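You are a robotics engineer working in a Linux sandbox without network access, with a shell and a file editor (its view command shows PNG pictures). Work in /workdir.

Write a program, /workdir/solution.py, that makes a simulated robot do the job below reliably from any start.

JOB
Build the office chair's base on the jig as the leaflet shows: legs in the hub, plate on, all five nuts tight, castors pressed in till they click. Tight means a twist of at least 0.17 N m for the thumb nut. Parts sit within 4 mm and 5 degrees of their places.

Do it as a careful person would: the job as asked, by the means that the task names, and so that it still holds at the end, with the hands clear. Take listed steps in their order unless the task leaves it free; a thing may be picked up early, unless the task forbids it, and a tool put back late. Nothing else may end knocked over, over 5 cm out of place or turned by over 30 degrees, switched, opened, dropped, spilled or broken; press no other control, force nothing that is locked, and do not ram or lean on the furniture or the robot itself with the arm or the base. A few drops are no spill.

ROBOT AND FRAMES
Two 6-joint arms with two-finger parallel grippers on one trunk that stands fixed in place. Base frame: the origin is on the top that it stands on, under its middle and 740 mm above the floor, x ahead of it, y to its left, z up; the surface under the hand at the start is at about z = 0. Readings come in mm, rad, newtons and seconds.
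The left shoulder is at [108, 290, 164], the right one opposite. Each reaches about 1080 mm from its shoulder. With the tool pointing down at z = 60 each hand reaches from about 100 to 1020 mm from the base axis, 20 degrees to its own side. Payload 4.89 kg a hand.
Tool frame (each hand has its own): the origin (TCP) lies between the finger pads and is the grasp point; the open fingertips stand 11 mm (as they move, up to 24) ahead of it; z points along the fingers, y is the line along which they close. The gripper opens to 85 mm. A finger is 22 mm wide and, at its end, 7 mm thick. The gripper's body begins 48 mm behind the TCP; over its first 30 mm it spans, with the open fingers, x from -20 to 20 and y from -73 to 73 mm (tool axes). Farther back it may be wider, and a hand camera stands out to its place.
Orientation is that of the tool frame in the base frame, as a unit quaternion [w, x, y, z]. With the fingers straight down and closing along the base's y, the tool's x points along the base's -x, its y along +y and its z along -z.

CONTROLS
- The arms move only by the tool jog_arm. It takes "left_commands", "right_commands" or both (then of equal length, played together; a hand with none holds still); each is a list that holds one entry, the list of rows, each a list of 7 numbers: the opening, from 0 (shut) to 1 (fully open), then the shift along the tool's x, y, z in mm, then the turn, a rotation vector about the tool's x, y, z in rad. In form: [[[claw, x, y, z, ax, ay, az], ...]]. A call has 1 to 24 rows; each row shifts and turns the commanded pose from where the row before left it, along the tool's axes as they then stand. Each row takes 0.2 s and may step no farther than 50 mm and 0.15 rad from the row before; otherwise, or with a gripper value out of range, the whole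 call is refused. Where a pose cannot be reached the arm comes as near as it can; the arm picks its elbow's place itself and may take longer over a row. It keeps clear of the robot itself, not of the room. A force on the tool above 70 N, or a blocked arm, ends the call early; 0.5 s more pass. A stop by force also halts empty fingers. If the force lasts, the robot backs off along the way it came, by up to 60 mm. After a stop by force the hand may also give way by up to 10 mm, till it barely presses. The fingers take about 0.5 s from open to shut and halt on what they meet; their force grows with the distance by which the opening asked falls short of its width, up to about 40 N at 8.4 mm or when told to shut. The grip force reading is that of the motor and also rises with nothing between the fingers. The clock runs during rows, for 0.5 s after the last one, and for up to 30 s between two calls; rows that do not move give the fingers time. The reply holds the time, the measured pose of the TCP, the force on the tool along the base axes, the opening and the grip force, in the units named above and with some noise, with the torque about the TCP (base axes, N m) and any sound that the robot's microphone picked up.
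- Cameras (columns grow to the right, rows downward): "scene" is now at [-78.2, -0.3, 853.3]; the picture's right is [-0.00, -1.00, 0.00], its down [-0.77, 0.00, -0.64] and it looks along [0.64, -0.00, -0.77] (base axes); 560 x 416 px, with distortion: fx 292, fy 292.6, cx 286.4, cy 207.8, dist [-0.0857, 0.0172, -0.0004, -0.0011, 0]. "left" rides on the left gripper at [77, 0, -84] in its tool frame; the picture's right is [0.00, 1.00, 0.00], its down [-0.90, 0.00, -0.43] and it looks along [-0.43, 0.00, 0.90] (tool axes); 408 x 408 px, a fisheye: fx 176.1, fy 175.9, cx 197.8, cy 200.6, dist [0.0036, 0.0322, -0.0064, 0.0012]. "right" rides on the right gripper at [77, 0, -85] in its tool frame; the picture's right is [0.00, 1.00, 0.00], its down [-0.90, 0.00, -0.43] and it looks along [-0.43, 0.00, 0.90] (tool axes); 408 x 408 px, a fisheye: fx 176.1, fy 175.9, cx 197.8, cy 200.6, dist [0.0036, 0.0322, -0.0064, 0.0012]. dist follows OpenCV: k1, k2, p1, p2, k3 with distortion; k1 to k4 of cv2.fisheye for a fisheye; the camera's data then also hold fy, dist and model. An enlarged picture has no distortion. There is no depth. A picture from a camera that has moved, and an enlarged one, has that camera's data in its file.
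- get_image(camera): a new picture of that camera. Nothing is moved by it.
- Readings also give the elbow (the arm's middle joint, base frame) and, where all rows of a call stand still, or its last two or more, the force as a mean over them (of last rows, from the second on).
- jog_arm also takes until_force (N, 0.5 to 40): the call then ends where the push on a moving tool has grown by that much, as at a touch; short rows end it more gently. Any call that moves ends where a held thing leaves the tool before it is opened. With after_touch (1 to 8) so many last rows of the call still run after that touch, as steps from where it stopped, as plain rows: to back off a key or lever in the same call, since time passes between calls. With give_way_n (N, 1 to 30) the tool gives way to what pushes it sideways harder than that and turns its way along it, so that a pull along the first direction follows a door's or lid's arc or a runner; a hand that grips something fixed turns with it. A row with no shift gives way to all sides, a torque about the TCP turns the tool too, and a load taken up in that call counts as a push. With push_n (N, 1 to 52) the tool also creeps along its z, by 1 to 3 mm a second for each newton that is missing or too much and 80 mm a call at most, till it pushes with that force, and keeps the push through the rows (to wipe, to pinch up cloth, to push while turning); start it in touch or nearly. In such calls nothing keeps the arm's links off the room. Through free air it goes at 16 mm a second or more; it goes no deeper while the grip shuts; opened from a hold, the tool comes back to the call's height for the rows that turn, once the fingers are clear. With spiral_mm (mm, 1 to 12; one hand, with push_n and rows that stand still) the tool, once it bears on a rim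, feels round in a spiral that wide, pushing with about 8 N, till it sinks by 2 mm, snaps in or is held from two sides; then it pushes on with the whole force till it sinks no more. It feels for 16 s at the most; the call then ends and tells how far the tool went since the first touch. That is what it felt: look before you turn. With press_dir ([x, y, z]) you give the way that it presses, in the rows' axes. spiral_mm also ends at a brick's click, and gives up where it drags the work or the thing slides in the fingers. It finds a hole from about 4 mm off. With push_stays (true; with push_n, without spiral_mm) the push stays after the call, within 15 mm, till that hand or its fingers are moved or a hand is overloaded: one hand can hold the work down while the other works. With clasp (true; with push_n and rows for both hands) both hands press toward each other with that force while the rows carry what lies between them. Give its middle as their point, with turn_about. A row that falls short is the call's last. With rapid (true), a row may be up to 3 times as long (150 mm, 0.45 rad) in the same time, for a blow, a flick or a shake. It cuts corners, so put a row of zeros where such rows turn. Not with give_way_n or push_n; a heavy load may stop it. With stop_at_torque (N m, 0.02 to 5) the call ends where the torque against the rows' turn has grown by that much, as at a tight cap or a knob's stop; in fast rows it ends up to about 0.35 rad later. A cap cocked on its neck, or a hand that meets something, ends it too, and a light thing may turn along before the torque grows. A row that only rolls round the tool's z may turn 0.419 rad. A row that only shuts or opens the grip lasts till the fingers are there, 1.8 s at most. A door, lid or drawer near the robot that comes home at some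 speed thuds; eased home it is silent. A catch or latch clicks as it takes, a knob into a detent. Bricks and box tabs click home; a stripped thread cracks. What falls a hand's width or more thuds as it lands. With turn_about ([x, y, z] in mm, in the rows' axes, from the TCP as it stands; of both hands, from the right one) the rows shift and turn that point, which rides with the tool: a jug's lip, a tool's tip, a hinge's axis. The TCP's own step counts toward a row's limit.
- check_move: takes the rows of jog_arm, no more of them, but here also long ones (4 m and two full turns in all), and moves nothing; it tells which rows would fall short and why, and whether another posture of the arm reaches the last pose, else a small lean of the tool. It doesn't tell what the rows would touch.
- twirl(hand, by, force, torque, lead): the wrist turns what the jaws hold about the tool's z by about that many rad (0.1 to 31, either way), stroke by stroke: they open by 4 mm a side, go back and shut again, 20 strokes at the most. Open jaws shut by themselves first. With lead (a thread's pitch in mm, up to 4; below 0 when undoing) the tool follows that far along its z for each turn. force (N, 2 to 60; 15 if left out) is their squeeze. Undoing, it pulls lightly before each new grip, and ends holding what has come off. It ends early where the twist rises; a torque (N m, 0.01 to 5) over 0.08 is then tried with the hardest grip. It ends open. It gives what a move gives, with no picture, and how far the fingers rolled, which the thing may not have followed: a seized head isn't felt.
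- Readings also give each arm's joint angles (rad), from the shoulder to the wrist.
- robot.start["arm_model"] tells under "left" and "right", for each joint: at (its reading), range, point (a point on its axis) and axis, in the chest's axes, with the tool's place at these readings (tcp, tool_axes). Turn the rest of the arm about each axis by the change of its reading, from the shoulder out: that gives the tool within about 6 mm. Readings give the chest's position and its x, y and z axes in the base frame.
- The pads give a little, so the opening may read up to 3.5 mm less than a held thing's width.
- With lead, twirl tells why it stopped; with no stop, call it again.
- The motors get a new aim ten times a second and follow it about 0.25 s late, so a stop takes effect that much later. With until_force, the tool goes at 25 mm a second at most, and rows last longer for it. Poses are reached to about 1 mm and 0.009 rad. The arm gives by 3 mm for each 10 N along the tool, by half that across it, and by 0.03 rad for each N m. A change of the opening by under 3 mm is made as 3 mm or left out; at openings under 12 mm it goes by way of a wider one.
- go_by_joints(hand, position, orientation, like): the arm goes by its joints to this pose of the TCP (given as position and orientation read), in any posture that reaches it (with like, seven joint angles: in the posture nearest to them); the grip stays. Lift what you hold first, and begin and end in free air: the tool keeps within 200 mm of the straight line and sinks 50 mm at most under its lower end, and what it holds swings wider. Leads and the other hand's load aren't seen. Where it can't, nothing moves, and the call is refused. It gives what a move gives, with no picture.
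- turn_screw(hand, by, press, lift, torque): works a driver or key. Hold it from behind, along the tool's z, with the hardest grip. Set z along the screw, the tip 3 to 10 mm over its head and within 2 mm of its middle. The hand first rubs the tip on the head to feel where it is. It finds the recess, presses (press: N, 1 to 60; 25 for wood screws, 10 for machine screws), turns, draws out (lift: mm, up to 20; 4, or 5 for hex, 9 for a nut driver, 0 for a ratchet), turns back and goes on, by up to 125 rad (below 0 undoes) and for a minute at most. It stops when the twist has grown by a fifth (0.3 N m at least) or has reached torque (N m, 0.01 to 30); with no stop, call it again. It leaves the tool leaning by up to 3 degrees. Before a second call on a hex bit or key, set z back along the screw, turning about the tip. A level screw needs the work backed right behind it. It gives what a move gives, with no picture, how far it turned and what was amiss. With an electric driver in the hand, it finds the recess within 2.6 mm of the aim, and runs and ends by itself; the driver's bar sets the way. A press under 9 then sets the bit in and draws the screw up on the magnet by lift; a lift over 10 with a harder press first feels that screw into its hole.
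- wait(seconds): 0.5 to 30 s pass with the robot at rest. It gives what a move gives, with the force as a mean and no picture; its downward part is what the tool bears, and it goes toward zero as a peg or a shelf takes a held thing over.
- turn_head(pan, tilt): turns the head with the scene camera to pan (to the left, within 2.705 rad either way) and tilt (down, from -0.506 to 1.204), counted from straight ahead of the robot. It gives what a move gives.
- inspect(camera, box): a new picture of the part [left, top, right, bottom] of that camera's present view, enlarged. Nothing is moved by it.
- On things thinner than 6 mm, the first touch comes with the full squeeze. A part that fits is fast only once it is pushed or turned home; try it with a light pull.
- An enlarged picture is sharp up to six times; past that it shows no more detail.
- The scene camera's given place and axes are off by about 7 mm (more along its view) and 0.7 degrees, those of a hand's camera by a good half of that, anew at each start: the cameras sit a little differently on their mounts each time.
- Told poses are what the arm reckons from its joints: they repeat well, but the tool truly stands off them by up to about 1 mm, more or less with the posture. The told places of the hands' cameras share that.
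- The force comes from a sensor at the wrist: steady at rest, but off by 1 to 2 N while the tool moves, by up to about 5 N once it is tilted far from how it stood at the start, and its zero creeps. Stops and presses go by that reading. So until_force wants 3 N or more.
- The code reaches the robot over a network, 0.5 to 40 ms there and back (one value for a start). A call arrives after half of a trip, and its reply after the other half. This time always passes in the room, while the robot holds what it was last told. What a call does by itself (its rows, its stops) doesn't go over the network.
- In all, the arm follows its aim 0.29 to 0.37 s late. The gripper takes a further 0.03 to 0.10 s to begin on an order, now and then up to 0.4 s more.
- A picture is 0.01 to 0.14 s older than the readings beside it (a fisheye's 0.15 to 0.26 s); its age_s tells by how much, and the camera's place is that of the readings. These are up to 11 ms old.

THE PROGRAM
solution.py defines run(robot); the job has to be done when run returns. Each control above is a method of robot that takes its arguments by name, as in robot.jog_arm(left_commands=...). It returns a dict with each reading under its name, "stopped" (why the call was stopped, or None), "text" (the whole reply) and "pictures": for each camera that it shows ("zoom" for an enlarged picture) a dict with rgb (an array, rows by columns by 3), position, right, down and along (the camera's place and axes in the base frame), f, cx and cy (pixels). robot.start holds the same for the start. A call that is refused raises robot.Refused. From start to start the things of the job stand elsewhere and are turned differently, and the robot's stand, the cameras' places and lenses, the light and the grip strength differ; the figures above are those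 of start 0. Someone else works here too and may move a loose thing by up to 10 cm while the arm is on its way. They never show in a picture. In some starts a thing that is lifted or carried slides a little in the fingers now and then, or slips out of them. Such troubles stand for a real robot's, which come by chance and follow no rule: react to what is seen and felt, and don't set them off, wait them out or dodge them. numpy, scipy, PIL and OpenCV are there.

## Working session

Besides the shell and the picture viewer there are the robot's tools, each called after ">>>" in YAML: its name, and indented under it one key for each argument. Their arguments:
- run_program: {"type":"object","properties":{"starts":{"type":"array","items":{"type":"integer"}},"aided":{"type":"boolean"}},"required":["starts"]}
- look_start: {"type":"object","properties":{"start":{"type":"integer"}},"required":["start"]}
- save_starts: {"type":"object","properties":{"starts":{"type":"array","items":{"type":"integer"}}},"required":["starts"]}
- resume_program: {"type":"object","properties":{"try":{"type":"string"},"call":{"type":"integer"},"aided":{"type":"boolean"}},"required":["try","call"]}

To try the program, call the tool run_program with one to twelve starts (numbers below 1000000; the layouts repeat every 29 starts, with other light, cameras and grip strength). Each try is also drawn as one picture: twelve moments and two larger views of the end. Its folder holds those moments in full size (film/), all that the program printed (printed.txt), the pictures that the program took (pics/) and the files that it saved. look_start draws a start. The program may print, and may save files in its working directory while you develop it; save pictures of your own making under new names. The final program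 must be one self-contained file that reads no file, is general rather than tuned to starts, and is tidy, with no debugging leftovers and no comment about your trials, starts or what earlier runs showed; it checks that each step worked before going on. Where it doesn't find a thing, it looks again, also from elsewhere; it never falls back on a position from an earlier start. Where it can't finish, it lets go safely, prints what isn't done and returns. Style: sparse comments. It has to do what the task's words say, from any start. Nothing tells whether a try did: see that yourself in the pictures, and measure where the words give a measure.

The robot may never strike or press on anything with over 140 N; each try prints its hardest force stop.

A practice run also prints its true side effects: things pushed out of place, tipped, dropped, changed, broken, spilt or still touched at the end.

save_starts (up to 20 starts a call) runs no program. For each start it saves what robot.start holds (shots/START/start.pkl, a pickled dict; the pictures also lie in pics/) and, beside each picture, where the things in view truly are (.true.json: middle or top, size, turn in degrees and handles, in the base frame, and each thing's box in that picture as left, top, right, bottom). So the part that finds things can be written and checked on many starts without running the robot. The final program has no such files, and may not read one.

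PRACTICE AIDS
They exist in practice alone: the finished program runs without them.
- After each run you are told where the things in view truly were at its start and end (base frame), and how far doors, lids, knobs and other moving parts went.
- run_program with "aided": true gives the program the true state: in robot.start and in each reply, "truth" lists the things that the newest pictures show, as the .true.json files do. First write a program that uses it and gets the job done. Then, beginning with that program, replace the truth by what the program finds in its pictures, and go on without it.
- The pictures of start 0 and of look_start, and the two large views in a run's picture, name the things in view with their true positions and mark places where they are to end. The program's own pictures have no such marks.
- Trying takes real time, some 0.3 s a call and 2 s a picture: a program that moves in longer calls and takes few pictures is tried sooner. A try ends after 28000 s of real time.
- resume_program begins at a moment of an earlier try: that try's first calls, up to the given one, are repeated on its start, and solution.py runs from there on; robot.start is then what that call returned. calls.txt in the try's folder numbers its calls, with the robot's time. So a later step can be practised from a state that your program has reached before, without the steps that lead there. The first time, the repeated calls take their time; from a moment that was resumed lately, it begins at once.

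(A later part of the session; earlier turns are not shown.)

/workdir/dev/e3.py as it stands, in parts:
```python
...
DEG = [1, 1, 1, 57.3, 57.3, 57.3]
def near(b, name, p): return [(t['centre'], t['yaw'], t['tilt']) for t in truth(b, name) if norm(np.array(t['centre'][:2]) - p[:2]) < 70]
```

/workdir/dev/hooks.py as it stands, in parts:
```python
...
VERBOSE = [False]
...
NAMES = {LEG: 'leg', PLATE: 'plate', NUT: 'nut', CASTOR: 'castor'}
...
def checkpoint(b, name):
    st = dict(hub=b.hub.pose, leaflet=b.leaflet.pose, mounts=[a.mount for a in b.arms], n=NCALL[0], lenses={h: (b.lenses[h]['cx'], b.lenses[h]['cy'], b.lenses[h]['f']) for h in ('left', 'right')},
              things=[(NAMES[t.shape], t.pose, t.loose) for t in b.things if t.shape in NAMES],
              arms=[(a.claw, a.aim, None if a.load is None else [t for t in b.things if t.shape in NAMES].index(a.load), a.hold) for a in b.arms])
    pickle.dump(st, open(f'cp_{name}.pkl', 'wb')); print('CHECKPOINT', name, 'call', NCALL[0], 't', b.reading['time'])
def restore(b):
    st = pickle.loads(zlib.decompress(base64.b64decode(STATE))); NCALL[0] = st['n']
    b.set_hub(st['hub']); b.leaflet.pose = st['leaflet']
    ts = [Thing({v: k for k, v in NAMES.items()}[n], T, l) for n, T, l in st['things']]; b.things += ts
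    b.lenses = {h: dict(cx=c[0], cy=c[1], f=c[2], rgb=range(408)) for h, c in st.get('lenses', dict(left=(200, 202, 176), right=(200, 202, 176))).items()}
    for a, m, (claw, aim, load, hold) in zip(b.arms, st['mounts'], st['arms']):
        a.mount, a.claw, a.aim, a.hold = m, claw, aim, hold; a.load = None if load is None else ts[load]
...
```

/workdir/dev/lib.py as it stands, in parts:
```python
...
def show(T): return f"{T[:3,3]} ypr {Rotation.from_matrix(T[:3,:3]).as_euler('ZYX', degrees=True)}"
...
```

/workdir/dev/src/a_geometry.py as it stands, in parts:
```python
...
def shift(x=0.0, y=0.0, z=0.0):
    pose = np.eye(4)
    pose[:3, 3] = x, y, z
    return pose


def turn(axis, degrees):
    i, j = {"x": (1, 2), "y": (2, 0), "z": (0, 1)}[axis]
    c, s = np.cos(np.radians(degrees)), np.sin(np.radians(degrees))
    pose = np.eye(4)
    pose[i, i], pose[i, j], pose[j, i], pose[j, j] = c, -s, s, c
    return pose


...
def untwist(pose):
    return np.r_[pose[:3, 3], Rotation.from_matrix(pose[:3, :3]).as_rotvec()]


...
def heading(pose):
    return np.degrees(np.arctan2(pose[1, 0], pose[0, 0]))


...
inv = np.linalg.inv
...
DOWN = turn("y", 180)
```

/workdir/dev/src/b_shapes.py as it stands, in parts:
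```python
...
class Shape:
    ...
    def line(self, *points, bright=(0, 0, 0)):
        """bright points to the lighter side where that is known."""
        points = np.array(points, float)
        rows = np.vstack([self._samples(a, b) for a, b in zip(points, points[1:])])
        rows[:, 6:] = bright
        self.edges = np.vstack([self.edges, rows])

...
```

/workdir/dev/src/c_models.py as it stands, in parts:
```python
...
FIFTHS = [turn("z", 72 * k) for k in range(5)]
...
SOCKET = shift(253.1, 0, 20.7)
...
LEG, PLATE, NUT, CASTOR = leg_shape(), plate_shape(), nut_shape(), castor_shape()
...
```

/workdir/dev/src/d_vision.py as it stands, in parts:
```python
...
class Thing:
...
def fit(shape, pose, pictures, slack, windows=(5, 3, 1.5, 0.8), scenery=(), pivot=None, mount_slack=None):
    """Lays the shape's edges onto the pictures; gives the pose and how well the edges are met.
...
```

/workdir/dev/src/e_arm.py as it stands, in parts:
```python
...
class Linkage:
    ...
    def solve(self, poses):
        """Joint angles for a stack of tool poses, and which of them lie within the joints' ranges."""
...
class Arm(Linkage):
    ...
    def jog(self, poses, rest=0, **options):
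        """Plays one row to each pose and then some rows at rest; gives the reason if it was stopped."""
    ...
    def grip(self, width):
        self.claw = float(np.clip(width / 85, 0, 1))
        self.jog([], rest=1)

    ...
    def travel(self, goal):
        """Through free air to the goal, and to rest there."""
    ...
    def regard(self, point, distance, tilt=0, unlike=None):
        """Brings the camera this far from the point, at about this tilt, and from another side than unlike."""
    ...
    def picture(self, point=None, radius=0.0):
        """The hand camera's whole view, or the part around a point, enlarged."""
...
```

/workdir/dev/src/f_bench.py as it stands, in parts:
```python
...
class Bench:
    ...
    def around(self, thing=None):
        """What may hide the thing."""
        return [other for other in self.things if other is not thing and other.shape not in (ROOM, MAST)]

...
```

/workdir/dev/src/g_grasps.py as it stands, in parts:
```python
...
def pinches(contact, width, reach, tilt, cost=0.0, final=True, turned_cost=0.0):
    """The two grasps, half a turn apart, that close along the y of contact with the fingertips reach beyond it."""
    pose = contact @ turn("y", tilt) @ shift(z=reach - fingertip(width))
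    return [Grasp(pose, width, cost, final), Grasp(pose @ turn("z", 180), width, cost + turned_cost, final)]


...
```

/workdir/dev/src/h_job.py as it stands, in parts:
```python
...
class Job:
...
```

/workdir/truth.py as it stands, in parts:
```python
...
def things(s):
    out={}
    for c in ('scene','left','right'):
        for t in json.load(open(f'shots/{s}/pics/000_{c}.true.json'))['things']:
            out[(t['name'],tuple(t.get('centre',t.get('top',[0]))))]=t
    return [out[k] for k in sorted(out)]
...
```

```bash
cd /workdir/dev; cat src/f_bench.py src/g_grasps.py src/h_job.py
```

```text
# ---------------------------------------------------------------- finding things

def resting(shape, up):
    """The pose in which a shape lies on the plane z = 0 with this side up, its centre over the origin."""
    pose = frame((0, 0, 0), Rotation.align_vectors([[0, 0, 1]], [up])[0].as_matrix())
    x, y, _ = carry(pose, shape.centre)
    return shift(-x, -y, -carry(pose, shape.corners)[:, 2].min()) @ pose


def about(point, *turns):
    return [shift(*point) @ pose @ shift(*np.negative(point)) for pose in itertools.chain(*turns)]


@dataclass(eq=False)
class Kind:
    """How a kind of part is looked for."""
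    name: str
    shape: Shape
    count: int
    colour: str
    area: float
    bridge: int
    ups: list
    headings: range
    lookalikes: list
    span: float
    step: float
    distance: float


LEGS = Kind("leg", LEG, count=5, colour="dark", area=3500, bridge=4, span=48, step=6, distance=260,
            ups=[(-0.168, 0, 0.986), (0.04, 1, 0), (0.04, -1, 0), (0.09, 0, -1)], headings=range(0, 360, 4),
            lookalikes=[shift(x) for x in range(-36, 37, 3)])
PLATES = Kind("clamp plate", PLATE, count=1, colour="brass", area=3500, bridge=4, span=40, step=4, distance=220,
              ups=[(0, 0, 1)], headings=range(0, 72, 6), lookalikes=[turn("z", angle) for angle in range(-36, 36)])
NUTS = Kind("thumb nut", NUT, count=5, colour="red", area=120, bridge=1, span=12, step=1.5, distance=170,
            ups=[(0, 0, 1), (0, 0, -1), (1, 0, 0)], headings=range(0, 360, 15),
            lookalikes=[turn("z", angle) for angle in range(-20, 25, 5)])
CASTORS = Kind("castor", CASTOR, count=5, colour="dark", area=900, bridge=7, span=28, step=4, distance=200,
               ups=[(0, 1, 0), (0, -1, 0), *circle((0, 0, 0), "y", 1, np.arange(0, 360, 30))[1]], headings=range(0, 360, 15),
               lookalikes=about(AXLE, (turn("y", angle) @ turn("z", flip) for angle in range(0, 360, 4) for flip in (0, 180))))
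KINDS = {kind.shape: kind for kind in (LEGS, PLATES, NUTS, CASTORS)}
TABLE = np.array([(-470, 290), (-620, 645)])
CELL = 2.5
SURE = 0.48


class Bench:
    """The robot's latest readings, and where everything is."""

    def __init__(self, robot):
        self.robot, self.reading = robot, robot.start
        self.lenses = robot.start["pictures"]
        self.arms = self.left, self.right = Arm(self, "left"), Arm(self, "right")
        self.room, self.jig, self.hub, self.leaflet = (Thing(shape, np.eye(4)) for shape in (ROOM, JIG, HUB, LEAFLET))
        self.things = [self.room, self.jig, self.hub, self.leaflet, Thing(MAST, np.eye(4))]

    def call(self, control, **arguments):
        reply = getattr(self.robot, control)(**arguments)
        self.reading = {**self.reading, **reply}
        return reply

    def body(self):
        return np.vstack([arm.body() for arm in self.arms])

    def loose(self, kind=None):
        return [thing for thing in self.things if thing.loose and (kind is None or thing.shape is kind.shape)]

    def around(self, thing=None):
        """What may hide the thing."""
        return [other for other in self.things if other is not thing and other.shape not in (ROOM, MAST)]

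    def set_hub(self, pose):
        self.hub.pose = shift(*pose[:2, 3], HUB_TOP) @ turn("z", heading(pose))
        self.jig.pose = self.room.pose = self.hub.pose @ shift(z=-HUB_TOP)

    def find_jig(self):
        pictures = [Picture(data, np.eye(4), self.body()) for data in self.lenses.values()]
        for _ in range(3):
            guesses = search(JIG, [shift(690) @ turn("z", angle) for angle in range(-32, 33, 8)], pictures, 240, 12, count=6)
            guesses = [fit(JIG, pose, pictures, (20, 20, 0.1, 0.1, 0.1, 8), (20, 12, 8)).pose @ shift(z=HUB_TOP) for pose in guesses]
            found = [fit(HUB, pose, [picture], (15, 15, 0.1, 0.1, 0.1, 3), (16, 10, 6)) for pose in guesses for picture in pictures]
            pose, share, _ = likeliest(found)
            if share > 0.55:
                self.set_hub(pose)
                return self.find_leaflet(pictures)
            pictures = [Picture(self.call("inspect", camera="scene", box=[110, 60, 450, 320])["pictures"]["zoom"], np.eye(4), self.body())]
            pictures += [arm.picture() for arm in self.arms]
        raise Trouble("the jig was not found")

    def find_leaflet(self, pictures):
        poses = [self.jig.pose @ shift(-260) @ turn("z", angle) for angle in range(-24, 25, 3)]
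        pose = search(LEAFLET, poses, pictures, 200, 10)[0]
        self.leaflet.pose = fit(LEAFLET, pose, pictures, (10, 10, 0.1, 0.1, 0.1, 2), (14, 10, 7)).pose

    def calibrate(self, arm):
        """Finds how the hand's camera sits on its mount, from views of the hub from all round."""
        top, pictures = self.hub.pose[:3, 3], []
        views = [(0, 0, roll, aside) for roll, aside in ((0, 0), (100, 50), (170, -40), (-100, 50), (0, -70), (0, 70))]
        views += [(side, 30, 0, 0) for side in (90, 180, 270)]
        poses = np.array([shift(*top) @ turn("z", side) @ turn("y", tilt) @ turn("z", roll - side) @ DOWN @ shift(-77, aside, -135)
                          for side, tilt, roll, aside in views])
        poses = poses[arm.clearance(poses, 85, self.things) > 12]
        if len(poses) < 4:
            raise Trouble(f"the {arm.side} camera cannot be brought over the hub")
        arm.claw = 1.0
        for pose in poses[np.argsort(arm.solve(poses)[0][:, 5])]:
            arm.travel(pose)
            pictures.append(arm.picture(self.hub.pose[:3, 3], 100))
            if len(pictures) == 1:
                guess = search(HUB, [self.hub.pose @ turn("z", angle) for angle in (-6, -3, 0, 3, 6)], pictures, 30, 3)[0]
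                self.set_hub(fit(HUB, guess, pictures, (5, 5, 2, 0.1, 0.1, 3)).pose)
        pose, share, _ = fit(HUB, self.hub.pose, pictures, (8, 8, 0.3, 0.05, 0.05, 2), (9, 6, 4, 2.5, 1.5, 0.8, 0.8),
                          pivot=self.hub.pose, mount_slack=(4, 4, 4, 0.5, 0.5, 0.5))
        if share < 0.4:
            raise Trouble(f"the {arm.side} camera does not show the hub clearly")
        arm.mount = pictures[0].mount
        self.set_hub(pose)

    def ground(self, point):
        """The height of what is fixed under a point."""
        heights = np.arange(0.0, 90)
        column = np.c_[np.tile(point[:2], (90, 1)), heights, np.zeros(90)]
        inside = gap(column, [thing for thing in self.things if not thing.loose and thing.shape is not LEAFLET]) <= 0
        return heights[inside].max(initial=0)

    def recognise(self, kind, point, pictures, scenery):
        """The best fit of this kind of part near a point, in any way that it can lie."""
        under = shift(*point[:2], self.ground(point))
        rests = [resting(kind.shape, up) for up in kind.ups]
        poses = [under @ turn("z", angle) @ rest for rest in rests for angle in kind.headings]
        slack = (5, 5, 5, 5, 5, 10) if len(pictures) > 1 else (5, 5, 0.04 * kind.shape.radius, 4, 4, 10)
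        found = [fit(kind.shape, pose, pictures, slack, kind.step * np.array([1.5, 1, 0.5, 0.25]), scenery)
                 for pose in search(kind.shape, poses, pictures, kind.span, kind.step, scenery, count=6)]
        best = likeliest(found).pose
        found += [fit(kind.shape, pose, pictures, slack, (2.5, 1.5, 1), scenery)
                  for pose in search(kind.shape, best @ np.array(kind.lookalikes), pictures, 1.5, 1.5, scenery)]
        return likeliest(found)

    def patches(self, picture):
        """A map of the table from one picture: its cells' places, which are in view, and their colours."""
        cells = box(*(np.arange(*ends, CELL) for ends in TABLE), [18]).reshape(len(np.arange(*TABLE[0], CELL)), -1, 3)
        cells = carry(self.jig.pose, cells)
        seen = unit(picture.eye - cells)[..., 2] > 0.55
        seen[seen] = picture.shows(cells[seen], [self.leaflet], skin=-12)
        seen = cv2.erode(seen.astype(np.uint8), np.ones((9, 9))) > 0
        image = sample(picture.smooth(1)[0], picture.project(cells)) ** 2 + 0.01
        bare = seen & (norm(cells[..., :2] - self.hub.pose[:2, 3], axis=2) > 270)
        red, green, blue = np.moveaxis(image / np.median(image[bare if bare.sum() > 500 else ...].reshape(-1, 3), axis=0), -1, 0)
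        colours = {"red": red > 1.55 * green, "brass": (green > 1.5 * blue) & (red < 1.5 * green) & (green < 1.15),
                   "dark": (green < 0.66) & (red < 1.25 * green) & (blue > 0.75 * green)}
        return cells, seen, {kind: seen & (cv2.morphologyEx((colours[kind.colour] & seen).astype(np.uint8), cv2.MORPH_CLOSE,
                                                            np.ones((kind.bridge,) * 2)) > 0) for kind in KINDS.values()}

    def survey(self, arm):
        """Brings the loose things up to date with what the hand's camera sees from where it is."""
        picture = arm.picture()
        cells, seen, colours = self.patches(picture)
        for thing in self.loose():
            near = seen & (norm(cells - thing.centre, axis=2) < 2 * thing.shape.radius)
            near[near] = thing.hides(cells[near], picture.eye, 1.5)
            near[near] = picture.shows(cells[near], self.around(thing))
            kind = KINDS[thing.shape]
            if thing is not arm.load and near.sum() * CELL ** 2 > kind.area and colours[kind][near].mean() < 0.5:
                if fit(thing.shape, thing.pose, [picture], (2, 2, 1, 1, 1, 2), (4, 3), self.around(thing)).share < SURE:
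                    self.things.remove(thing)
        for kind in KINDS.values():
            tried = []
            while sum(thing.shape is kind.shape for thing in self.things) < kind.count and len(tried) < 6:
                point = self.blob(kind, picture, cells, colours[kind], tried)
                if point is None:
                    break
                pose, share, _ = self.recognise(kind, point, [arm.picture(point, kind.shape.radius + kind.span)], self.around())
                thing = Thing(kind.shape, pose, loose=True)
                if share > SURE and all(norm(thing.centre - other.centre) > 18 for other in self.around()):
                    self.things.append(thing)
                else:
                    tried.append(point)

    def blob(self, kind, picture, cells, mask, tried):
        """The middle of a patch of this kind's colour that nothing known accounts for."""
        mask = mask.copy()
        for thing in self.around():
            if thing.shape is HUB or thing.shape in KINDS and KINDS[thing.shape].colour == kind.colour:
                mask[mask] = ~thing.hides(cells[mask], picture.eye, -6)
        for point in tried:
            mask &= norm(cells - point, axis=2) > 0.8 * kind.span
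        mask = cv2.morphologyEx(mask.astype(np.uint8), cv2.MORPH_OPEN, np.ones((3, 3) if kind is NUTS else (5, 5)))
        count, labels, stats, _ = cv2.connectedComponentsWithStats(mask)
        if count == 1 or stats[1:, cv2.CC_STAT_AREA].max() * CELL ** 2 < kind.area:
            return None
        patch = cells[labels == 1 + np.argmax(stats[1:, cv2.CC_STAT_AREA])]
        point = patch[np.argmax(norm(patch - patch.mean(0), axis=1))]
        for reach in (1.8, 1.1, 0.9):
            point = patch[norm(patch - point, axis=1) < reach * kind.shape.radius].mean(0)
        return point


# ---------------------------------------------------------------- grasps

@dataclass(eq=False)
class Grasp:
    pose: np.ndarray
    width: float
    cost: float
    final: bool


def pinches(contact, width, reach, tilt, cost=0.0, final=True, turned_cost=0.0):
    """The two grasps, half a turn apart, that close along the y of contact with the fingertips reach beyond it."""
    pose = contact @ turn("y", tilt) @ shift(z=reach - fingertip(width))
    return [Grasp(pose, width, cost, final), Grasp(pose @ turn("z", 180), width, cost + turned_cost, final)]


def leg_grasps():
    for x, z, width, cost in ((112, -11, 47.3, 0), (135, -8, 45.4, 1)):
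        for tilt in (-40, -30, -20, -10, 0, 10, 20, 30, 40):
            yield from pinches(shift(x, 0, z) @ DOWN, width, 10, tilt, cost + abs(tilt) / 25, turned_cost=2)


def plate_grasps():
    for angle, tilt in itertools.product(range(0, 180, 18), (0, -12, 12, -24, 24, -36, 36)):
        reach = (6.2 - 11 * np.sin(np.radians(abs(tilt)))) / np.cos(np.radians(tilt))
        yield from pinches(turn("z", angle) @ shift(z=10) @ DOWN, 56, reach, tilt, abs(tilt) / 12)


def nut_grasps():
    for angle, tilt in itertools.product(np.arange(22.5, 180, 45), (0, -20, 20, -40, 40, -55, 55, -90, 90, -125, 125, -140, 140, 180)):
        yield from pinches(turn("z", angle) @ shift(z=15) @ DOWN, 23, 8 if tilt == 0 else 3, tilt, 0.5 * (tilt != 0), tilt == 0)


def castor_grasps():
    for tilt in range(-180, 180, 15):
        yield from pinches(shift(12, 0, 35) @ DOWN, 48, 14, tilt, min(abs(tilt), 60) / 40, abs(tilt) <= 45)
    for tilt in range(-180, 180, 15):
        yield from pinches(shift(20, 0, 29) @ turn("z", 90) @ DOWN, 57, 12, tilt, 1, False)


GRASPS = {LEG: list(leg_grasps()), PLATE: list(plate_grasps()), NUT: list(nut_grasps()), CASTOR: list(castor_grasps())}
PLAY = 12.0


def grasp_costs(arm, shape, poses, things):
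    """For each pose of a part and each grasp, how awkward it is to take it from there or to put it there."""
    grasps = GRASPS[shape]
    tools = np.array(poses)[:, None] @ np.array([grasp.pose for grasp in grasps])
    slant = 180 - lean(tools)
    gaps = np.where(slant < 62, 8.0, -np.inf)
    widths = np.broadcast_to([grasp.width for grasp in grasps], gaps.shape)
    roll = np.zeros(gaps.shape)
    for back, up in ((0, 0), (30, 0), (65, 0), (0, 35), (0, 65)):
        for width in np.unique(widths):
            chosen = (widths == width) & (gaps > 1)
            if chosen.any():
                moved = shift(z=up) @ tools[chosen] @ shift(z=-back)
                gaps[chosen] = np.minimum(gaps[chosen], arm.clearance(moved, width + PLAY, things, most=8.0))
                roll[chosen] = np.maximum(roll[chosen], abs(arm.solve(moved)[0][:, 5]))
    return np.where((gaps > 1) & (roll < 2.85), (slant / 40) ** 2 + 6 / gaps.clip(1) + (roll > 2.6), np.inf)


# ---------------------------------------------------------------- the job

class Job:
    def __init__(self, robot):
        self.bench = Bench(robot)

    def get_bearings(self):
        bench = self.bench
        bench.find_jig()
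        pictures = []
        for arm, y in ((bench.right, -80), (bench.left, 80)):
            arm.regard(carry(bench.leaflet.pose, (50, y, 0)), 520)
            pictures.append(arm.picture())
        bench.find_leaflet(pictures)
        for arm, spots in ((bench.left, [(-200, 380), (100, 400)]), (bench.right, [(-30, -400)])):
            bench.calibrate(arm)
            for x, y in spots:
                arm.regard(carry(bench.jig.pose, (x, y, 0)), 380)
                bench.survey(arm)

    def study(self, arm, thing):
        """Measures a loose thing from two sides; tells whether it is still there."""
        bench, kind = self.bench, KINDS[thing.shape]
        arm.regard(thing.centre, kind.distance)
        bench.survey(arm)
        if thing not in bench.things:
            return False
        pictures = [arm.picture(thing.centre, thing.shape.radius + 12)]
        arm.regard(thing.centre, kind.distance, 30, unlike=pictures[0].eye)
        pictures.append(arm.picture(thing.centre, thing.shape.radius + 12))
        thing.pose, share, _ = bench.recognise(kind, thing.centre, pictures, bench.around(thing))
        if share < SURE:
            bench.things.remove(thing)
        return share >= SURE

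    def pick(self, arm, thing, grasp):
        bench = self.bench
        arm.claw = (grasp.width + PLAY) / 85
        arm.travel(thing.pose @ grasp.pose @ shift(z=-60))
        picture = arm.picture(thing.centre, thing.shape.radius + 8)
        along_sight = frame(thing.centre, Rotation.align_vectors([unit(thing.centre - picture.eye)], [[0, 0, 1]])[0].as_matrix())
        pose, share, _ = fit(thing.shape, thing.pose, [picture], (1.5, 1.5, 0.1, 0.3, 0.3, 1), (3, 1.5, 0.8), bench.around(thing), along_sight)
        print("  last look", picture.n, untwist(inv(thing.pose) @ pose), share)
        if share < SURE:
            raise Trouble(f"the {KINDS[thing.shape].name} has moved")
        thing.pose = pose
        arm.line(pose @ grasp.pose @ shift(z=-35))
        if arm.line(pose @ grasp.pose, stride=5, rest=1, until_force=8):
            arm.line(arm.aim @ shift(z=-60))
            raise Trouble(f"the fingers met something by the {KINDS[thing.shape].name}")
        arm.grip(0)
        arm.load, arm.hold = thing, inv(grasp.pose)
        print("  gripped", arm.width, grasp.width, untwist(inv(pose @ grasp.pose) @ arm.pose))
        arm.line(shift(z=65) @ arm.aim, stride=14)

    def measure_hold(self, arm):
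        thing = arm.load
        pose = arm.pose @ arm.hold
        picture = arm.picture(*((carry(pose, (70, 0, 0)), 60) if thing.shape is LEG else (carry(pose, thing.shape.centre), thing.shape.radius + 8)))
        found, share, _ = fit(thing.shape, pose, [picture], (2, 0.4, 2, 1.5, 4, 2), (5, 3, 1.5, 0.8), pivot=arm.pose)
        print("  in hand", picture.n, untwist(inv(arm.pose) @ found @ inv(arm.hold)) * [1, 1, 1, 57.3, 57.3, 57.3], share)
        return inv(arm.pose) @ found
```

```bash
cd /workdir/dev; cat hooks.py build.py e2.py e3.py e4.py lib.py
```

```text
# ---- dev hooks
import pickle, time, base64, zlib
np.set_printoptions(precision=2, suppress=True, linewidth=200)
_call = Bench.call
NCALL = [0]
LOG = []
VERBOSE = [False]
def call(self, control, **a):
    r = _call(self, control, **a); NCALL[0] += 1
    if r.get('stopped') or VERBOSE[0] and control not in ('inspect', 'get_image'):
        side = 'left' if ('left_commands' in a or a.get('hand') == 'left') else 'right'
        extra = [l for l in r['text'].split('\n') if not l.startswith(('left_', 'right_', 'chest', 'head', 'time:', 'truth', 'left joints allow', 'right joints allow'))]
        print(f"  #{NCALL[0]} t={r['time']} {control} {({k: v for k, v in a.items() if 'commands' not in k})} p={r[side+'_position']} F={r[side+'_ft_force']} T={r[side+'_ft_torque']} w={r[side+'_gripper_width']} g={r[side+'_grasp_force']} {extra}")
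    return r
Bench.call = call
_pic = Picture.__init__
def pinit(self, data, mount, balls):
    _pic(self, data, mount, balls); self.n = NCALL[0]
    d = dict(data); d['rgb'] = cv2.imencode('.png', d['rgb'])[1]
    pickle.dump((d, mount, balls), open(f'p{NCALL[0]:04d}.pkl', 'wb'))
Picture.__init__ = pinit
NAMES = {LEG: 'leg', PLATE: 'plate', NUT: 'nut', CASTOR: 'castor'}
def show(T): return f"{T[:3,3]} ypr {Rotation.from_matrix(T[:3,:3]).as_euler('ZYX', degrees=True)}"
def checkpoint(b, name):
    st = dict(hub=b.hub.pose, leaflet=b.leaflet.pose, mounts=[a.mount for a in b.arms], n=NCALL[0], lenses={h: (b.lenses[h]['cx'], b.lenses[h]['cy'], b.lenses[h]['f']) for h in ('left', 'right')},
              things=[(NAMES[t.shape], t.pose, t.loose) for t in b.things if t.shape in NAMES],
              arms=[(a.claw, a.aim, None if a.load is None else [t for t in b.things if t.shape in NAMES].index(a.load), a.hold) for a in b.arms])
    pickle.dump(st, open(f'cp_{name}.pkl', 'wb')); print('CHECKPOINT', name, 'call', NCALL[0], 't', b.reading['time'])
def restore(b):
    st = pickle.loads(zlib.decompress(base64.b64decode(STATE))); NCALL[0] = st['n']
    b.set_hub(st['hub']); b.leaflet.pose = st['leaflet']
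    ts = [Thing({v: k for k, v in NAMES.items()}[n], T, l) for n, T, l in st['things']]; b.things += ts
    b.lenses = {h: dict(cx=c[0], cy=c[1], f=c[2], rgb=range(408)) for h, c in st.get('lenses', dict(left=(200, 202, 176), right=(200, 202, 176))).items()}
    for a, m, (claw, aim, load, hold) in zip(b.arms, st['mounts'], st['arms']):
        a.mount, a.claw, a.aim, a.hold = m, claw, aim, hold; a.load = None if load is None else ts[load]
def truth(b, name=None):
    return [t for t in b.reading.get('truth', []) if name is None or name in t['name']]
_rec = Bench.recognise
def rec(self, kind, point, pictures, scenery):
    t0 = time.time(); r = _rec(self, kind, point, pictures, scenery); pose, share, ev = r
    print('  recognise', kind.name, 'pic', [p.n for p in pictures], 'at', point, '->', carry(pose, kind.shape.centre), show(pose), round(share, 2), round(ev), f'{time.time()-t0:.1f}s'); return r
Bench.recognise = rec
import glob,sys,base64,zlib
src=''.join(open(f).read() for f in sorted(glob.glob('/workdir/dev/src/[a-z]_*.py')))
args=sys.argv[1:]
if args and args[0]!='final':
    src+=open('/workdir/dev/hooks.py').read()
    cp=[a for a in args if a.endswith('.pkl')]
    src+='\nSTATE = %r\n'%(base64.b64encode(zlib.compress(open(cp[0],'rb').read())) if cp else None)
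    for a in args:
        if a.endswith('.py'): src+=open(a).read()
compile(src,'s','exec'); open('/workdir/solution.py','w').write(src); print(len(src.split('\n')),'lines')
def best_direct(b, arms, thing, goals, final=True):
    others = [t for t in b.things if t is not thing]; best = (np.inf,)
    for arm in arms:
        c0 = grasp_costs(arm, thing.shape, [thing.pose], b.things)[0]; c1 = grasp_costs(arm, thing.shape, goals, others)
        c = c0 + c1 + [g.cost if g.final or not final else np.inf for g in GRASPS[thing.shape]]
        k, g = np.unravel_index(np.argmin(c), c.shape)
        if c[k, g] < best[0]: best = (c[k, g], arm, GRASPS[thing.shape][g], goals[k])
    print('plan', best[0], best[1].side, show(best[2].pose)); return best[1:]
def run(robot):
    j = Job(robot); b = j.bench; t0 = time.time()
    restore(b) if STATE else j.get_bearings()
    for t in b.loose(): print(NAMES[t.shape], t.centre, show(t.pose))
    checkpoint(b, 'surveyed'); print(time.time() - t0)
    for k in (4, 3):
        thing = min(b.loose(LEGS), key=lambda t: t.centre[0]); arm = b.right
        print(j.study(arm, thing))
        arm, grasp, goal = best_direct(b, [arm], thing, [b.hub.pose @ FIFTHS[k]])
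        VERBOSE[0] = True
        j.pick(arm, thing, grasp)
        arm.travel(shift(z=55) @ goal @ inv(arm.hold))
        arm.hold = j.measure_hold(arm); thing.pose = arm.pose @ arm.hold
        pic = arm.picture(carry(goal, (25, 0, 0)), 70)
        hub, share, _ = fit(HUB, b.hub.pose, [pic], (1.5, 1.5, .1, .05, .05, .3), (3, 1.5, .8), [thing], b.hub.pose); print('hub', pic.n, show(hub), share)
        goal = hub @ FIFTHS[k]
        arm.line(shift(z=44) @ goal @ inv(arm.hold), rest=1); checkpoint(b, f'over{k}')
        for z in (36, 28, 20, 10, 4, -3):
            if arm.line(shift(z=z) @ goal @ inv(arm.hold), stride=2, rest=2, until_force=6): break
        print('reached', untwist(inv(goal) @ arm.pose @ arm.hold) * [1, 1, 1, 57.3, 57.3, 57.3])
        j.measure_hold(arm)
        arm.grip(grasp.width + PLAY); arm.load = None; thing.pose = goal; thing.loose = False
        arm.line(arm.aim @ shift(z=-60)); VERBOSE[0] = False
        arm.regard(thing.centre, 260); pic = arm.picture(thing.centre, 170)
        print('leg now', pic.n, show(inv(goal) @ fit(LEG, goal, [pic], (3, 3, 5, 3, 3, 3))[0]), truth(b, 'leg'))
    checkpoint(b, 'two'); print(time.time() - t0)
def best_direct(b, arms, thing, goals, final=True, only=None):
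    others = [t for t in b.things if t is not thing]; best = (np.inf,)
    for arm in arms:
        c0 = grasp_costs(arm, thing.shape, [thing.pose], b.things)[0]; c1 = grasp_costs(arm, thing.shape, goals, others)
        c = c0 + c1 + [g.cost if (g.final or not final) and (only is None or only(g)) else np.inf for g in GRASPS[thing.shape]]
        k, g = np.unravel_index(np.argmin(c), c.shape)
        if c[k, g] < best[0]: best = (c[k, g], arm, GRASPS[thing.shape][g], goals[k])
    print('plan', best[0], best[1].side, show(best[2].pose), 'goal', show(best[3])); return best[1:]
DEG = [1, 1, 1, 57.3, 57.3, 57.3]
def near(b, name, p): return [(t['centre'], t['yaw'], t['tilt']) for t in truth(b, name) if norm(np.array(t['centre'][:2]) - p[:2]) < 70]
def run(robot):
    j = Job(robot); b = j.bench; restore(b); arm = b.left
    thing = min(b.loose(CASTORS), key=lambda t: norm(t.centre - (680, 543, 24)))
    print(j.study(arm, thing))
    seat = b.hub.pose @ FIFTHS[3] @ SOCKET
    arm, grasp, goal = best_direct(b, [arm], thing, [seat @ turn('z', a) for a in range(0, 360, 30)], False)
    VERBOSE[0] = True
    j.pick(arm, thing, grasp); j.measure_hold(arm); print(near(b, 'castor', arm.pose[:3, 3]))
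    arm.travel(shift(z=40) @ goal @ inv(arm.hold))
    j.measure_hold(arm); print(near(b, 'castor', goal[:3, 3]), 'expected', carry(arm.pose @ arm.hold, CASTOR.centre)); checkpoint(b, 'over')
    arm.line(shift(z=26) @ goal @ inv(arm.hold), rest=1)
    for z in (22, 19, 16, 13, 10, 8, 6, 4, 2, 0):
        s = arm.line(shift(z=z) @ goal @ inv(arm.hold), stride=1.5, rest=2, until_force=5)
        print('   depth', untwist(inv(goal) @ arm.pose @ arm.hold) * DEG)
        if s: break
    checkpoint(b, 'in')
    for i in range(12):
        s = arm.line(shift(z=-2) @ arm.aim, rest=2); print('   depth', untwist(inv(goal) @ arm.pose @ arm.hold) * DEG)
        if arm.read('ft_force')[2] > 45: break
    j.measure_hold(arm); print(near(b, 'castor', goal[:3, 3]))
    arm.line(shift(z=2) @ arm.pose, rest=2)
    arm.grip(grasp.width + PLAY); arm.load = None; thing.pose = goal
    arm.line(arm.aim @ shift(z=-60)); VERBOSE[0] = False
    j.study(arm, thing); print('castor now', show(inv(goal) @ thing.pose), near(b, 'castor', goal[:3, 3])); checkpoint(b, 'done')
import glob,pickle,sys,time,os
HERE=os.path.dirname(os.path.abspath(__file__))
exec(compile(''.join(open(f).read() for f in sorted(glob.glob(HERE+'/src/[a-z]_*.py'))),'allsrc','exec'))
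np.set_printoptions(precision=2,suppress=True,linewidth=190)
sys.path.insert(0,HERE+'/..')
def load(f): return pickle.load(open(f,'rb'))
def overlay(pic,items,sc=1.0,gam=0.7,crop=None):
    im=(255*(pic.data['rgb']/255.)**gam).astype('uint8'); im=cv2.resize(im,None,fx=sc,fy=sc,interpolation=cv2.INTER_CUBIC)
    for sh,T in items:
        for u,v in (pic.project(carry(T,pic.edges(sh,T,())[:,:3]))+.5)*sc-.5: cv2.circle(im,(int(round(u*8)),int(round(v*8))),6,(0,255,0),-1,cv2.LINE_AA,3)
    return im if crop is None else im[crop[1]:crop[3],crop[0]:crop[2]]
def sheet(ims,cols,out=HERE+'/../pics/m.png'):
    w=max(i.shape[1] for i in ims); h=max(i.shape[0] for i in ims); W=np.zeros((h*((len(ims)+cols-1)//cols),w*cols,3),'uint8')
    for k,i in enumerate(ims): W[k//cols*h:k//cols*h+i.shape[0],k%cols*w:k%cols*w+i.shape[1]]=i
    cv2.imwrite(out,W[...,::-1])
def told(s,h):
    q=s[h+'_orientation']; return frame(s[h+'_position'],Rotation.from_quat([*q[1:],q[0]]).as_matrix())
def jq(s,h): return np.delete(s[h+'_joint angles'],2)[None]
def robot_balls(s):
    out=[]
    for h in('left','right'):
        b=hand_balls(s[h+'_gripper_width']); out+=[Linkage(h).balls(jq(s,h))[0],np.c_[carry(told(s,h),b[:,:3]),b[:,3]]]
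    return np.vstack(out)
def true_things(n):
    import json; out={}
    for c in ('scene','left','right'):
        for t in json.load(open(f'{HERE}/../shots/{n}/pics/000_{c}.true.json'))['things']: out[(t['name'],tuple(t['centre']))]=t
    return [out[k] for k in sorted(out)]
def true_hub(n):
    L=[t['centre'] for t in true_things(n) if t['name']=='base leg']; return np.array([min(l[0] for l in L)+195,L[0][1]+401,62])
class FakeRobot:
    def __init__(s,n): s.start=load(f'{HERE}/../shots/{n}/start.pkl')
def getpic(run,n):
    d,m,b=load(glob.glob(f'{HERE}/../runs/{run:03d}_*/p{n:04d}.pkl')[0]); d['rgb']=cv2.imdecode(d['rgb'],1); return Picture(d,m,b)
SH={'leg':LEG,'plate':PLATE,'nut':NUT,'castor':CASTOR}
def bench_at(run,name,n=0):
    st=load(glob.glob(f'{HERE}/../runs/{run:03d}_*/cp_{name}.pkl')[0]); b=Bench(FakeRobot(n)); b.set_hub(st['hub']); b.leaflet.pose=st['leaflet']
    b.things+=[Thing(SH[k],T,l) for k,T,l in st['things']]; return b
def show(T): return f"{T[:3,3]} ypr {Rotation.from_matrix(T[:3,:3]).as_euler('ZYX', degrees=True)}"
def maskim(b,p):
    cells,seen,col=b.patches(p); im=255*(sample(p.data['rgb'],p.project(cells))/255)**.7*np.where(seen,1,.4)[...,None]
    for k,c in((NUTS,(255,0,255)),(PLATES,(255,255,0)),(CASTORS,(0,255,255))): im[col[k]]=im[col[k]]*.6+np.array(c)*.4
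    return im.astype('uint8')[::-1,::-1]
def true_bench(n):
    b=Bench(FakeRobot(n)); b.set_hub(shift(*true_hub(n))); b.leaflet.pose=load(HERE+'/leaflets.pkl')[n]
    for t in true_things(n):
        c=shift(*t['centre'])@turn('z',t['yaw'])
        if 'leg' in t['name']: sh,T=LEG,shift(t['centre'][0],t['centre'][1]-151,53.3)@turn('z',90)@turn('y',9.7)
        elif 'plate' in t['name']: sh,T=PLATE,c@turn('z',-18)@shift(z=-8.5)
        elif 'nut' in t['name']: sh,T=NUT,c@shift(z=-10.5)
        else: sh=CASTOR; T=c@(turn('x',90) if t['tilt']>60 else turn('y',t['tilt']))@shift(*-CASTOR.centre)
        b.things.append(Thing(sh,T,True))
    return b
```

```bash
cd /workdir; ls; ls runs runs/012_start0 runs/012_start0/film pics | head -120; cat runs/012_start0/printed.txt | cut -c1-260
```

```text
dev
pics
runs
shots
solution.py
start0
truth.py
pics:
m.png
m1.png
m2.png

runs:
002_start1
004_start0
005_start0
006_start10
007_start10
008_start0
009_start0
010_start0
011_start0
012_start0

runs/012_start0:
calls.txt
cp_done.pkl
cp_in.pkl
cp_over.pkl
film
film.png
p0115.pkl
p0116.pkl
p0118.pkl
p0120.pkl
p0125.pkl
p0128.pkl
p0144.pkl
p0149.pkl
p0150.pkl
p0152.pkl
pics
printed.txt
solution.py

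runs/012_start0/film:
00_102s.png
01_108s.png
02_129s.png
03_137s.png
04_146s.png
05_170s.png
06_183s.png
07_206s.png
08_219s.png
09_232s.png
10_257s.png
11_265s.png
  recognise castor pic [116, 118] at [679.64 543.14  24.87] -> [679.52 542.8   25.65] [662.44 564.49  25.57] ypr [-8.3  -0.13 89.89] 0.85 143 4.2s
True
plan 5.2619438926396445 left [20.    5.69 34.69] ypr [ 90.  45. 180.] goal [459.99 -54.06  82.7 ] ypr [-53.96   0.     0.  ]
  #119 t=219.1 jog_arm {} p=[671.8, 485.9, 74.4] F=[1.6, 0.1, -0.4] T=[0.02, 0.19, 0.17] w=69.3 g=0.1 []
  last look 120 [-0.01 -0.08  0.39  0.   -0.   -0.  ] 0.9204825162887573
  #121 t=220.2 jog_arm {} p=[674.2, 503.2, 56.7] F=[2.1, 0.1, 0.0] T=[-0.02, 0.24, 0.21] w=69.3 g=0.1 []
  #122 t=222.5 jog_arm {'until_force': 8} p=[678.5, 527.7, 31.6] F=[1.8, 0.2, 0.1] T=[-0.02, 0.19, 0.19] w=69.3 g=0.1 []
  #123 t=224.2 jog_arm {} p=[678.6, 527.5, 31.9] F=[1.9, 0.5, 0.3] T=[-0.05, 0.21, 0.19] w=57.1 g=40.1 []
  gripped 57.1 57 [ 1.09  1.38  0.09  0.    0.   -0.  ]
  #124 t=225.9 jog_arm {} p=[678.7, 527.2, 96.4] F=[1.8, 0.3, -1.4] T=[0.02, 0.21, 0.19] w=57.1 g=39.8 []
  in hand 125 [-0.13 -0.98  0.51 -0.89  1.06 -1.71] 0.9205633997917175
[([681.0, 544.0, 88.0], -9.0, 90)]
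  #126 t=231.6 jog_arm {} p=[508.0, 35.1, 192.0] F=[-0.1, 0.6, -0.6] T=[-0.03, -0.07, 0.07] w=57.1 g=39.8 []
  #127 t=234.9 jog_arm {} p=[477.1, -66.5, 156.5] F=[-0.2, 0.8, 0.0] T=[-0.02, -0.16, 0.11] w=57.1 g=40.0 []
  in hand 128 [-1.96 -0.28  0.62 -0.57 -0.16  0.08] 0.940536618232727
[([472.0, -71.0, 140.0], -54.0, 0)] expected [472.51 -69.76 140.78]
CHECKPOINT over call 128 t 234.9
  #129 t=236.0 jog_arm {} p=[476.9, -66.6, 142.8] F=[-0.4, 0.9, 0.2] T=[0.0, -0.2, 0.14] w=57.1 g=39.6 []
  #130 t=237.7 jog_arm {'until_force': 5} p=[477.1, -66.8, 139.9] F=[-0.5, 0.4, 1.3] T=[-0.01, -0.15, 0.16] w=57.1 g=39.6 []
   depth [ 0.23  0.79 22.56  0.19  0.21 -0.08]
  #131 t=238.9 jog_arm {'until_force': 5} p=[477.3, -66.8, 139.8] F=[-0.4, 0.4, 1.0] T=[0.0, -0.17, 0.16] w=57.1 g=39.6 ["stopped in row 4 (left hand): the force on the tool changed by as much as was asked; the commanded pose now lies on the row's line, as far
   depth [ 0.24  0.84 22.55 -0.02  0.39 -0.12]
CHECKPOINT in call 131 t 238.9
  #132 t=240.2 jog_arm {} p=[477.5, -66.8, 139.7] F=[-1.1, 0.7, 6.0] T=[0.05, -0.03, 0.14] w=57.1 g=39.9 []
   depth [ 0.27  0.98 22.5  -0.09  0.53 -0.17]
  #133 t=241.5 jog_arm {} p=[477.5, -66.8, 139.5] F=[-2.4, 1.2, 11.7] T=[0.12, 0.11, 0.17] w=57.1 g=39.5 []
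   depth [ 0.17  0.93 22.37 -0.14  0.7  -0.13]
  #134 t=242.8 jog_arm {} p=[477.9, -66.9, 139.4] F=[-3.8, 1.6, 17.3] T=[0.19, 0.29, 0.17] w=57.1 g=40.0 []
   depth [ 0.35  1.02 22.38 -0.38  0.94 -0.03]
  #135 t=244.0 jog_arm {} p=[477.8, -66.9, 139.5] F=[-2.6, 1.4, 19.9] T=[0.23, 0.26, 0.15] w=57.1 g=40.3 []
   depth [ 0.32  1.03 22.45 -0.24  0.89 -0.05]
  #136 t=245.3 jog_arm {} p=[478.0, -66.9, 139.4] F=[-3.1, 1.5, 25.4] T=[0.3, 0.36, 0.14] w=57.1 g=39.9 []
   depth [ 0.39  1.04 22.4  -0.48  0.97 -0.05]
  #137 t=246.6 jog_arm {} p=[478.4, -67.0, 139.4] F=[-3.7, 1.8, 30.5] T=[0.31, 0.53, 0.17] w=57.1 g=40.0 []
   depth [ 0.6   1.22 22.48 -0.58  1.16  0.03]
  #138 t=247.9 jog_arm {} p=[479.0, -68.1, 137.6] F=[-1.5, -1.9, 31.8] T=[0.18, 0.41, 0.22] w=57.5 g=39.6 []
   depth [ 2.18  0.92 20.5  -0.75  0.61  0.14]
  #139 t=249.1 jog_arm {} p=[479.8, -67.8, 136.8] F=[-0.6, -3.4, 36.1] T=[0.11, 0.42, 0.27] w=58.0 g=39.6 []
   depth [ 2.54  1.67 19.64 -0.82  0.41  0.22]
  #140 t=250.4 jog_arm {} p=[480.3, -68.4, 136.1] F=[0.4, -3.0, 38.5] T=[0.17, 0.46, 0.25] w=58.0 g=39.6 []
   depth [ 3.26  1.76 18.97 -0.79  0.51  0.18]
  #141 t=251.7 jog_arm {} p=[478.5, -66.5, 124.5] F=[0.9, 1.1, 12.1] T=[-0.03, -0.02, 0.14] w=58.8 g=39.6 []
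   depth [ 0.75  1.9   7.24 -0.15  0.32 -0.09]
  #142 t=252.9 jog_arm {} p=[478.5, -66.5, 124.5] F=[1.1, 1.3, 17.1] T=[0.02, 0.0, 0.1] w=58.8 g=39.7 []
   depth [ 0.77  1.95  7.22 -0.05  0.29 -0.08]
  #143 t=254.2 jog_arm {} p=[478.6, -66.6, 124.4] F=[0.0, 1.7, 22.6] T=[0.04, 0.07, 0.15] w=58.8 g=40.2 []
   depth [ 0.89  1.92  7.14 -0.15  0.32 -0.09]
  in hand 144 [ 1.78 -0.29  0.29 -0.16 -1.85 -0.3 ] 0.3372054398059845
[([473.0, -70.0, 112.0], -53.0, 5)]
  #145 t=255.5 jog_arm {} p=[478.5, -66.6, 124.4] F=[1.0, 1.2, 17.5] T=[0.04, 0.02, 0.11] w=58.8 g=40.2 []
  #146 t=257.4 jog_arm {} p=[478.6, -66.5, 124.3] F=[-0.3, 1.0, 0.5] T=[-0.03, -0.15, 0.13] w=69.5 g=0.0 []
  #147 t=258.9 jog_arm {} p=[511.1, -42.1, 160.2] F=[-0.4, 0.5, 0.2] T=[0.01, -0.13, 0.09] w=69.5 g=0.0 []
  recognise castor pic [150, 152] at [471.77 -70.26 101.7 ] -> [482.88 -66.16  35.16] [487.89 -76.35  60.32] ypr [-65.98  70.79 178.72] 0.33 -31 4.0s
castor now [ 34.44   9.45 -22.38] ypr [-12.02  70.79 178.72] [([473.0, -70.0, 112.0], -53.0, 5)]
CHECKPOINT done call 152 t 264.9
```

View /workdir/start0/pics/000_scene.png

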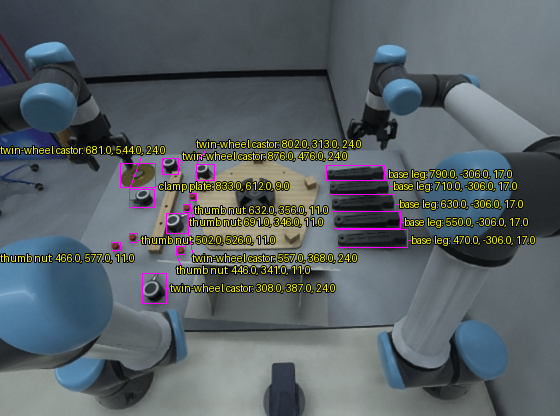

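```bash
cd /workdir/dev; cat > e5.py <<'EOF'
def run(robot):
    j = Job(robot); b = j.bench; restore(b); arm = b.left
    seat = b.hub.pose @ FIFTHS[3] @ SOCKET
    goal = seat @ turn('z', -53.96 - heading(seat))
    thing = Thing(CASTOR, shift(z=10) @ goal, True); b.things.append(thing)
    print([ (NAMES[t.shape], t.centre) for t in b.things if t.shape is CASTOR])
    pics = [arm.picture(thing.centre, 60)]
    arm.regard(thing.centre, 200, 45, unlike=pics[0].eye); pics.append(arm.picture(thing.centre, 60))
    f = fit(CASTOR, thing.pose, pics, (3, 3, 4, 4, 4, 5), (6, 4, 2.5, 1.5, .8), b.around(thing)); print(show(inv(goal) @ f.pose), f.share, f.evidence)
    thing.pose = f.pose
    VERBOSE[0] = True
    best = None
    for g in pinches(shift(10, 0, 35) @ DOWN, 48, 14, 0):
        tool = shift(z=10) @ goal @ g.pose
        if arm.solve(tool[None])[1][0]: best = tool; hold = inv(g.pose)
    arm.claw = 66 / 85
    arm.travel(best @ shift(z=-60))
    arm.line(best, stride=5, rest=1, until_force=8)
    arm.grip(0)
    checkpoint(b, 'gripped')
    for n in (15, 25, 32, 38, 44, 50):
        arm.jog([], rest=8, push_n=n); print('   depth', untwist(inv(goal) @ arm.pose @ hold) * DEG, near(b, 'castor', goal[:3, 3]))
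    arm.picture(); print(near(b, 'castor', goal[:3, 3]))
    arm.jog([], rest=4, push_n=2)
    checkpoint(b, 'pressed')
    for a in (10, 20, 30):
        arm.line(goal @ turn('z', a) @ inv(goal) @ arm.pose if a == 10 else goal @ turn('z', 10) @ inv(goal) @ arm.aim, rest=2)
    arm.picture(); print(near(b, 'castor', goal[:3, 3]), near(b, 'leg', goal[:3, 3] + (90, 60, 0)))
    arm.line(shift(z=3) @ arm.aim, rest=2)
    arm.line(shift(z=-3) @ arm.aim, rest=2)
    arm.grip(66); arm.line(arm.aim @ shift(z=-60))
    arm.picture(); print(near(b, 'castor', goal[:3, 3]))
EOF
python3 build.py e3.py e5.py ../runs/012_start0/cp_done.pkl
```

```text
1164 lines
```

>>> resume_program:
  try: "012_start0"
  call: 152
  aided: true

```text
start 0: the program ran to its end; ended at 305 s after 24 calls; force stops 0; side effects: none; picture: runs/013_start0/film.png
truly, at the start (base frame, mm): base leg middle [790.0, -306.0, 17.0], turned 90.0 degrees; base leg middle [710.0, -306.0, 17.0], turned 90.0 degrees; base leg middle [630.0, -306.0, 17.0], turned 90.0 degrees; base leg middle [550.0, -306.0, 17.0], turned 90.0 degrees; base leg middle [470.0, -306.0, 17.0], turned 90.0 degrees; clamp plate middle [833.0, 612.0, 9.0], turned 4.0 degrees; twin-wheel castor middle [876.0, 476.0, 24.0], turned -68.0 degrees; thumb nut middle [632.0, 356.0, 11.0], turned -167.0 degrees; twin-wheel castor middle [308.0, 387.0, 24.0], turned -107.0 degrees; thumb nut middle [466.0, 577.0, 11.0], turned -141.0 degrees; twin-wheel castor middle [802.0, 313.0, 24.0], turned 127.0 degrees; thumb nut middle [502.0, 526.0, 11.0], turned -102.0 degrees; twin-wheel castor middle [681.0, 544.0, 24.0], turned -8.0 degrees; thumb nut middle [691.0, 346.0, 11.0], turned 41.0 degrees; twin-wheel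 castor middle [557.0, 368.0, 24.0], turned -153.0 degrees; thumb nut middle [446.0, 341.0, 11.0], turned -142.0 degrees
truly, at the end (base frame, mm): base leg middle [790.0, -306.0, 17.0], turned 90.0 degrees; base leg middle [710.0, -306.0, 17.0], turned 90.0 degrees; base leg middle [630.0, -306.0, 17.0], turned 90.0 degrees; base leg middle [541.0, 3.0, 51.0], turned -143.0 degrees; base leg middle [713.0, -53.0, 51.0], turned -72.0 degrees; clamp plate middle [833.0, 612.0, 9.0], turned 4.0 degrees; thumb nut middle [632.0, 356.0, 11.0], turned -167.0 degrees; twin-wheel castor middle [308.0, 387.0, 24.0], turned -107.0 degrees; thumb nut middle [466.0, 577.0, 11.0], turned -141.0 degrees; twin-wheel castor middle [802.0, 313.0, 24.0], turned 127.0 degrees; thumb nut middle [502.0, 526.0, 11.0], turned -102.0 degrees; twin-wheel castor middle [475.0, -71.0, 102.0], turned -53.0 degrees; thumb nut middle [691.0, 346.0, 11.0], turned 41.0 degrees; twin-wheel castor middle [557.0, 368.0, 24.0], turned -153.0 degrees; thumb nut middle [446.0, 341.0, 11.0], turned -142.0 degrees; leaflet middle [300.0, 73.0, 133.0], turned 85.0 degrees
0.01, 0.01] w=48.1 g=38.9 []
   depth [ 1.32  0.15  5.96  0.11 -0.46 -0.04] [([473.0, -70.0, 107.0], -54.0, 3)]
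  #161 t=286.3 jog_arm {'push_n': 25} p=[466.7, -62.9, 131.3] F=[-2.5, 4.1, 24.9] T=[0.04, 0.0, 0.01] w=48.1 g=38.6 []
   depth [ 1.52  0.35  5.64  0.16 -0.56 -0.04] [([473.0, -70.0, 107.0], -54.0, 3)]
  #162 t=288.6 jog_arm {'push_n': 32} p=[467.1, -62.6, 130.5] F=[-4.2, 2.6, 32.8] T=[0.07, 0.06, 0.02] w=48.1 g=38.5 []
   depth [ 1.43  0.81  4.86  0.11 -0.46 -0.04] [([474.0, -70.0, 106.0], -54.0, 3)]
  #163 t=290.9 jog_arm {'push_n': 38} p=[467.4, -62.9, 130.1] F=[-4.5, 5.4, 37.5] T=[0.19, 0.1, 0.01] w=48.1 g=38.2 []
   depth [ 1.78  1.03  4.48  0.31 -0.36 -0.04] [([474.0, -71.0, 106.0], -54.0, 3)]
  #164 t=293.1 jog_arm {'push_n': 44} p=[467.5, -62.6, 122.5] F=[-2.4, 6.2, 41.2] T=[0.18, 0.13, 0.04] w=48.1 g=38.7 ['heard: snap']
   depth [ 1.71  1.23 -3.15  0.26 -0.51  0.06] [([474.0, -70.0, 102.0], -54.0, 2)]
  #165 t=295.4 jog_arm {'push_n': 50} p=[468.3, -63.5, 115.2] F=[-5.8, 6.3, 50.2] T=[0.0, 0.05, 0.05] w=48.1 g=39.7 []
   depth [  3.29   1.35 -10.54   0.26  -1.02   0.06] [([474.0, -70.0, 102.0], -54.0, 2)]
[([474.0, -70.0, 102.0], -54.0, 2)]
  #167 t=296.9 jog_arm {'push_n': 2} p=[468.0, -63.2, 115.2] F=[3.8, -1.9, 3.0] T=[-0.33, -0.4, -0.02] w=48.1 g=39.8 []
CHECKPOINT pressed call 167 t 296.9
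  #168 t=298.6 jog_arm {} p=[468.3, -63.9, 115.7] F=[3.5, -8.8, 2.3] T=[-0.4, -0.2, -2.09] w=50.0 g=39.8 []
  #169 t=299.4 jog_arm {} p=[467.3, -63.2, 115.8] F=[-1.8, -10.1, 2.9] T=[-0.08, -0.47, -1.8] w=50.4 g=39.4 ['left hand out of reach, approached as far as the arm can: row 1 (row 1: joint 6 at its end (1 is at the shoulder); short by 1.0 mm and 0.052 rad)']
  #170 t=300.3 jog_arm {} p=[467.2, -63.2, 115.8] F=[-3.5, -10.9, 3.0] T=[-0.07, -0.49, -1.77] w=50.4 g=39.7 ['left hand out of reach, approached as far as the arm can: row 1 (row 1: joint 6 at its end (1 is at the shoulder); short by 0.0 mm and 0.052 rad)']
[([475.0, -72.0, 102.0], -53.0, 0)] [([541.0, 3.0, 51.0], -143.0, 0)]
  #172 t=301.6 jog_arm {} p=[467.4, -62.3, 117.4] F=[-5.1, -12.1, 0.4] T=[-0.24, -0.36, -1.77] w=50.8 g=39.9 []
  #173 t=302.9 jog_arm {} p=[467.4, -62.9, 116.0] F=[-5.8, -12.3, 3.2] T=[-0.01, -0.5, -1.65] w=50.8 g=39.3 []
  #174 t=304.0 jog_arm {} p=[469.5, -57.9, 113.9] F=[0.4, -0.4, 0.5] T=[0.05, 0.04, 0.0] w=66.4 g=0.1 []
  #175 t=305.4 jog_arm {} p=[469.2, -58.7, 173.5] F=[0.1, -0.4, -0.1] T=[0.07, 0.01, 0.0] w=66.4 g=0.1 []
[([475.0, -71.0, 102.0], -53.0, 0)]
```

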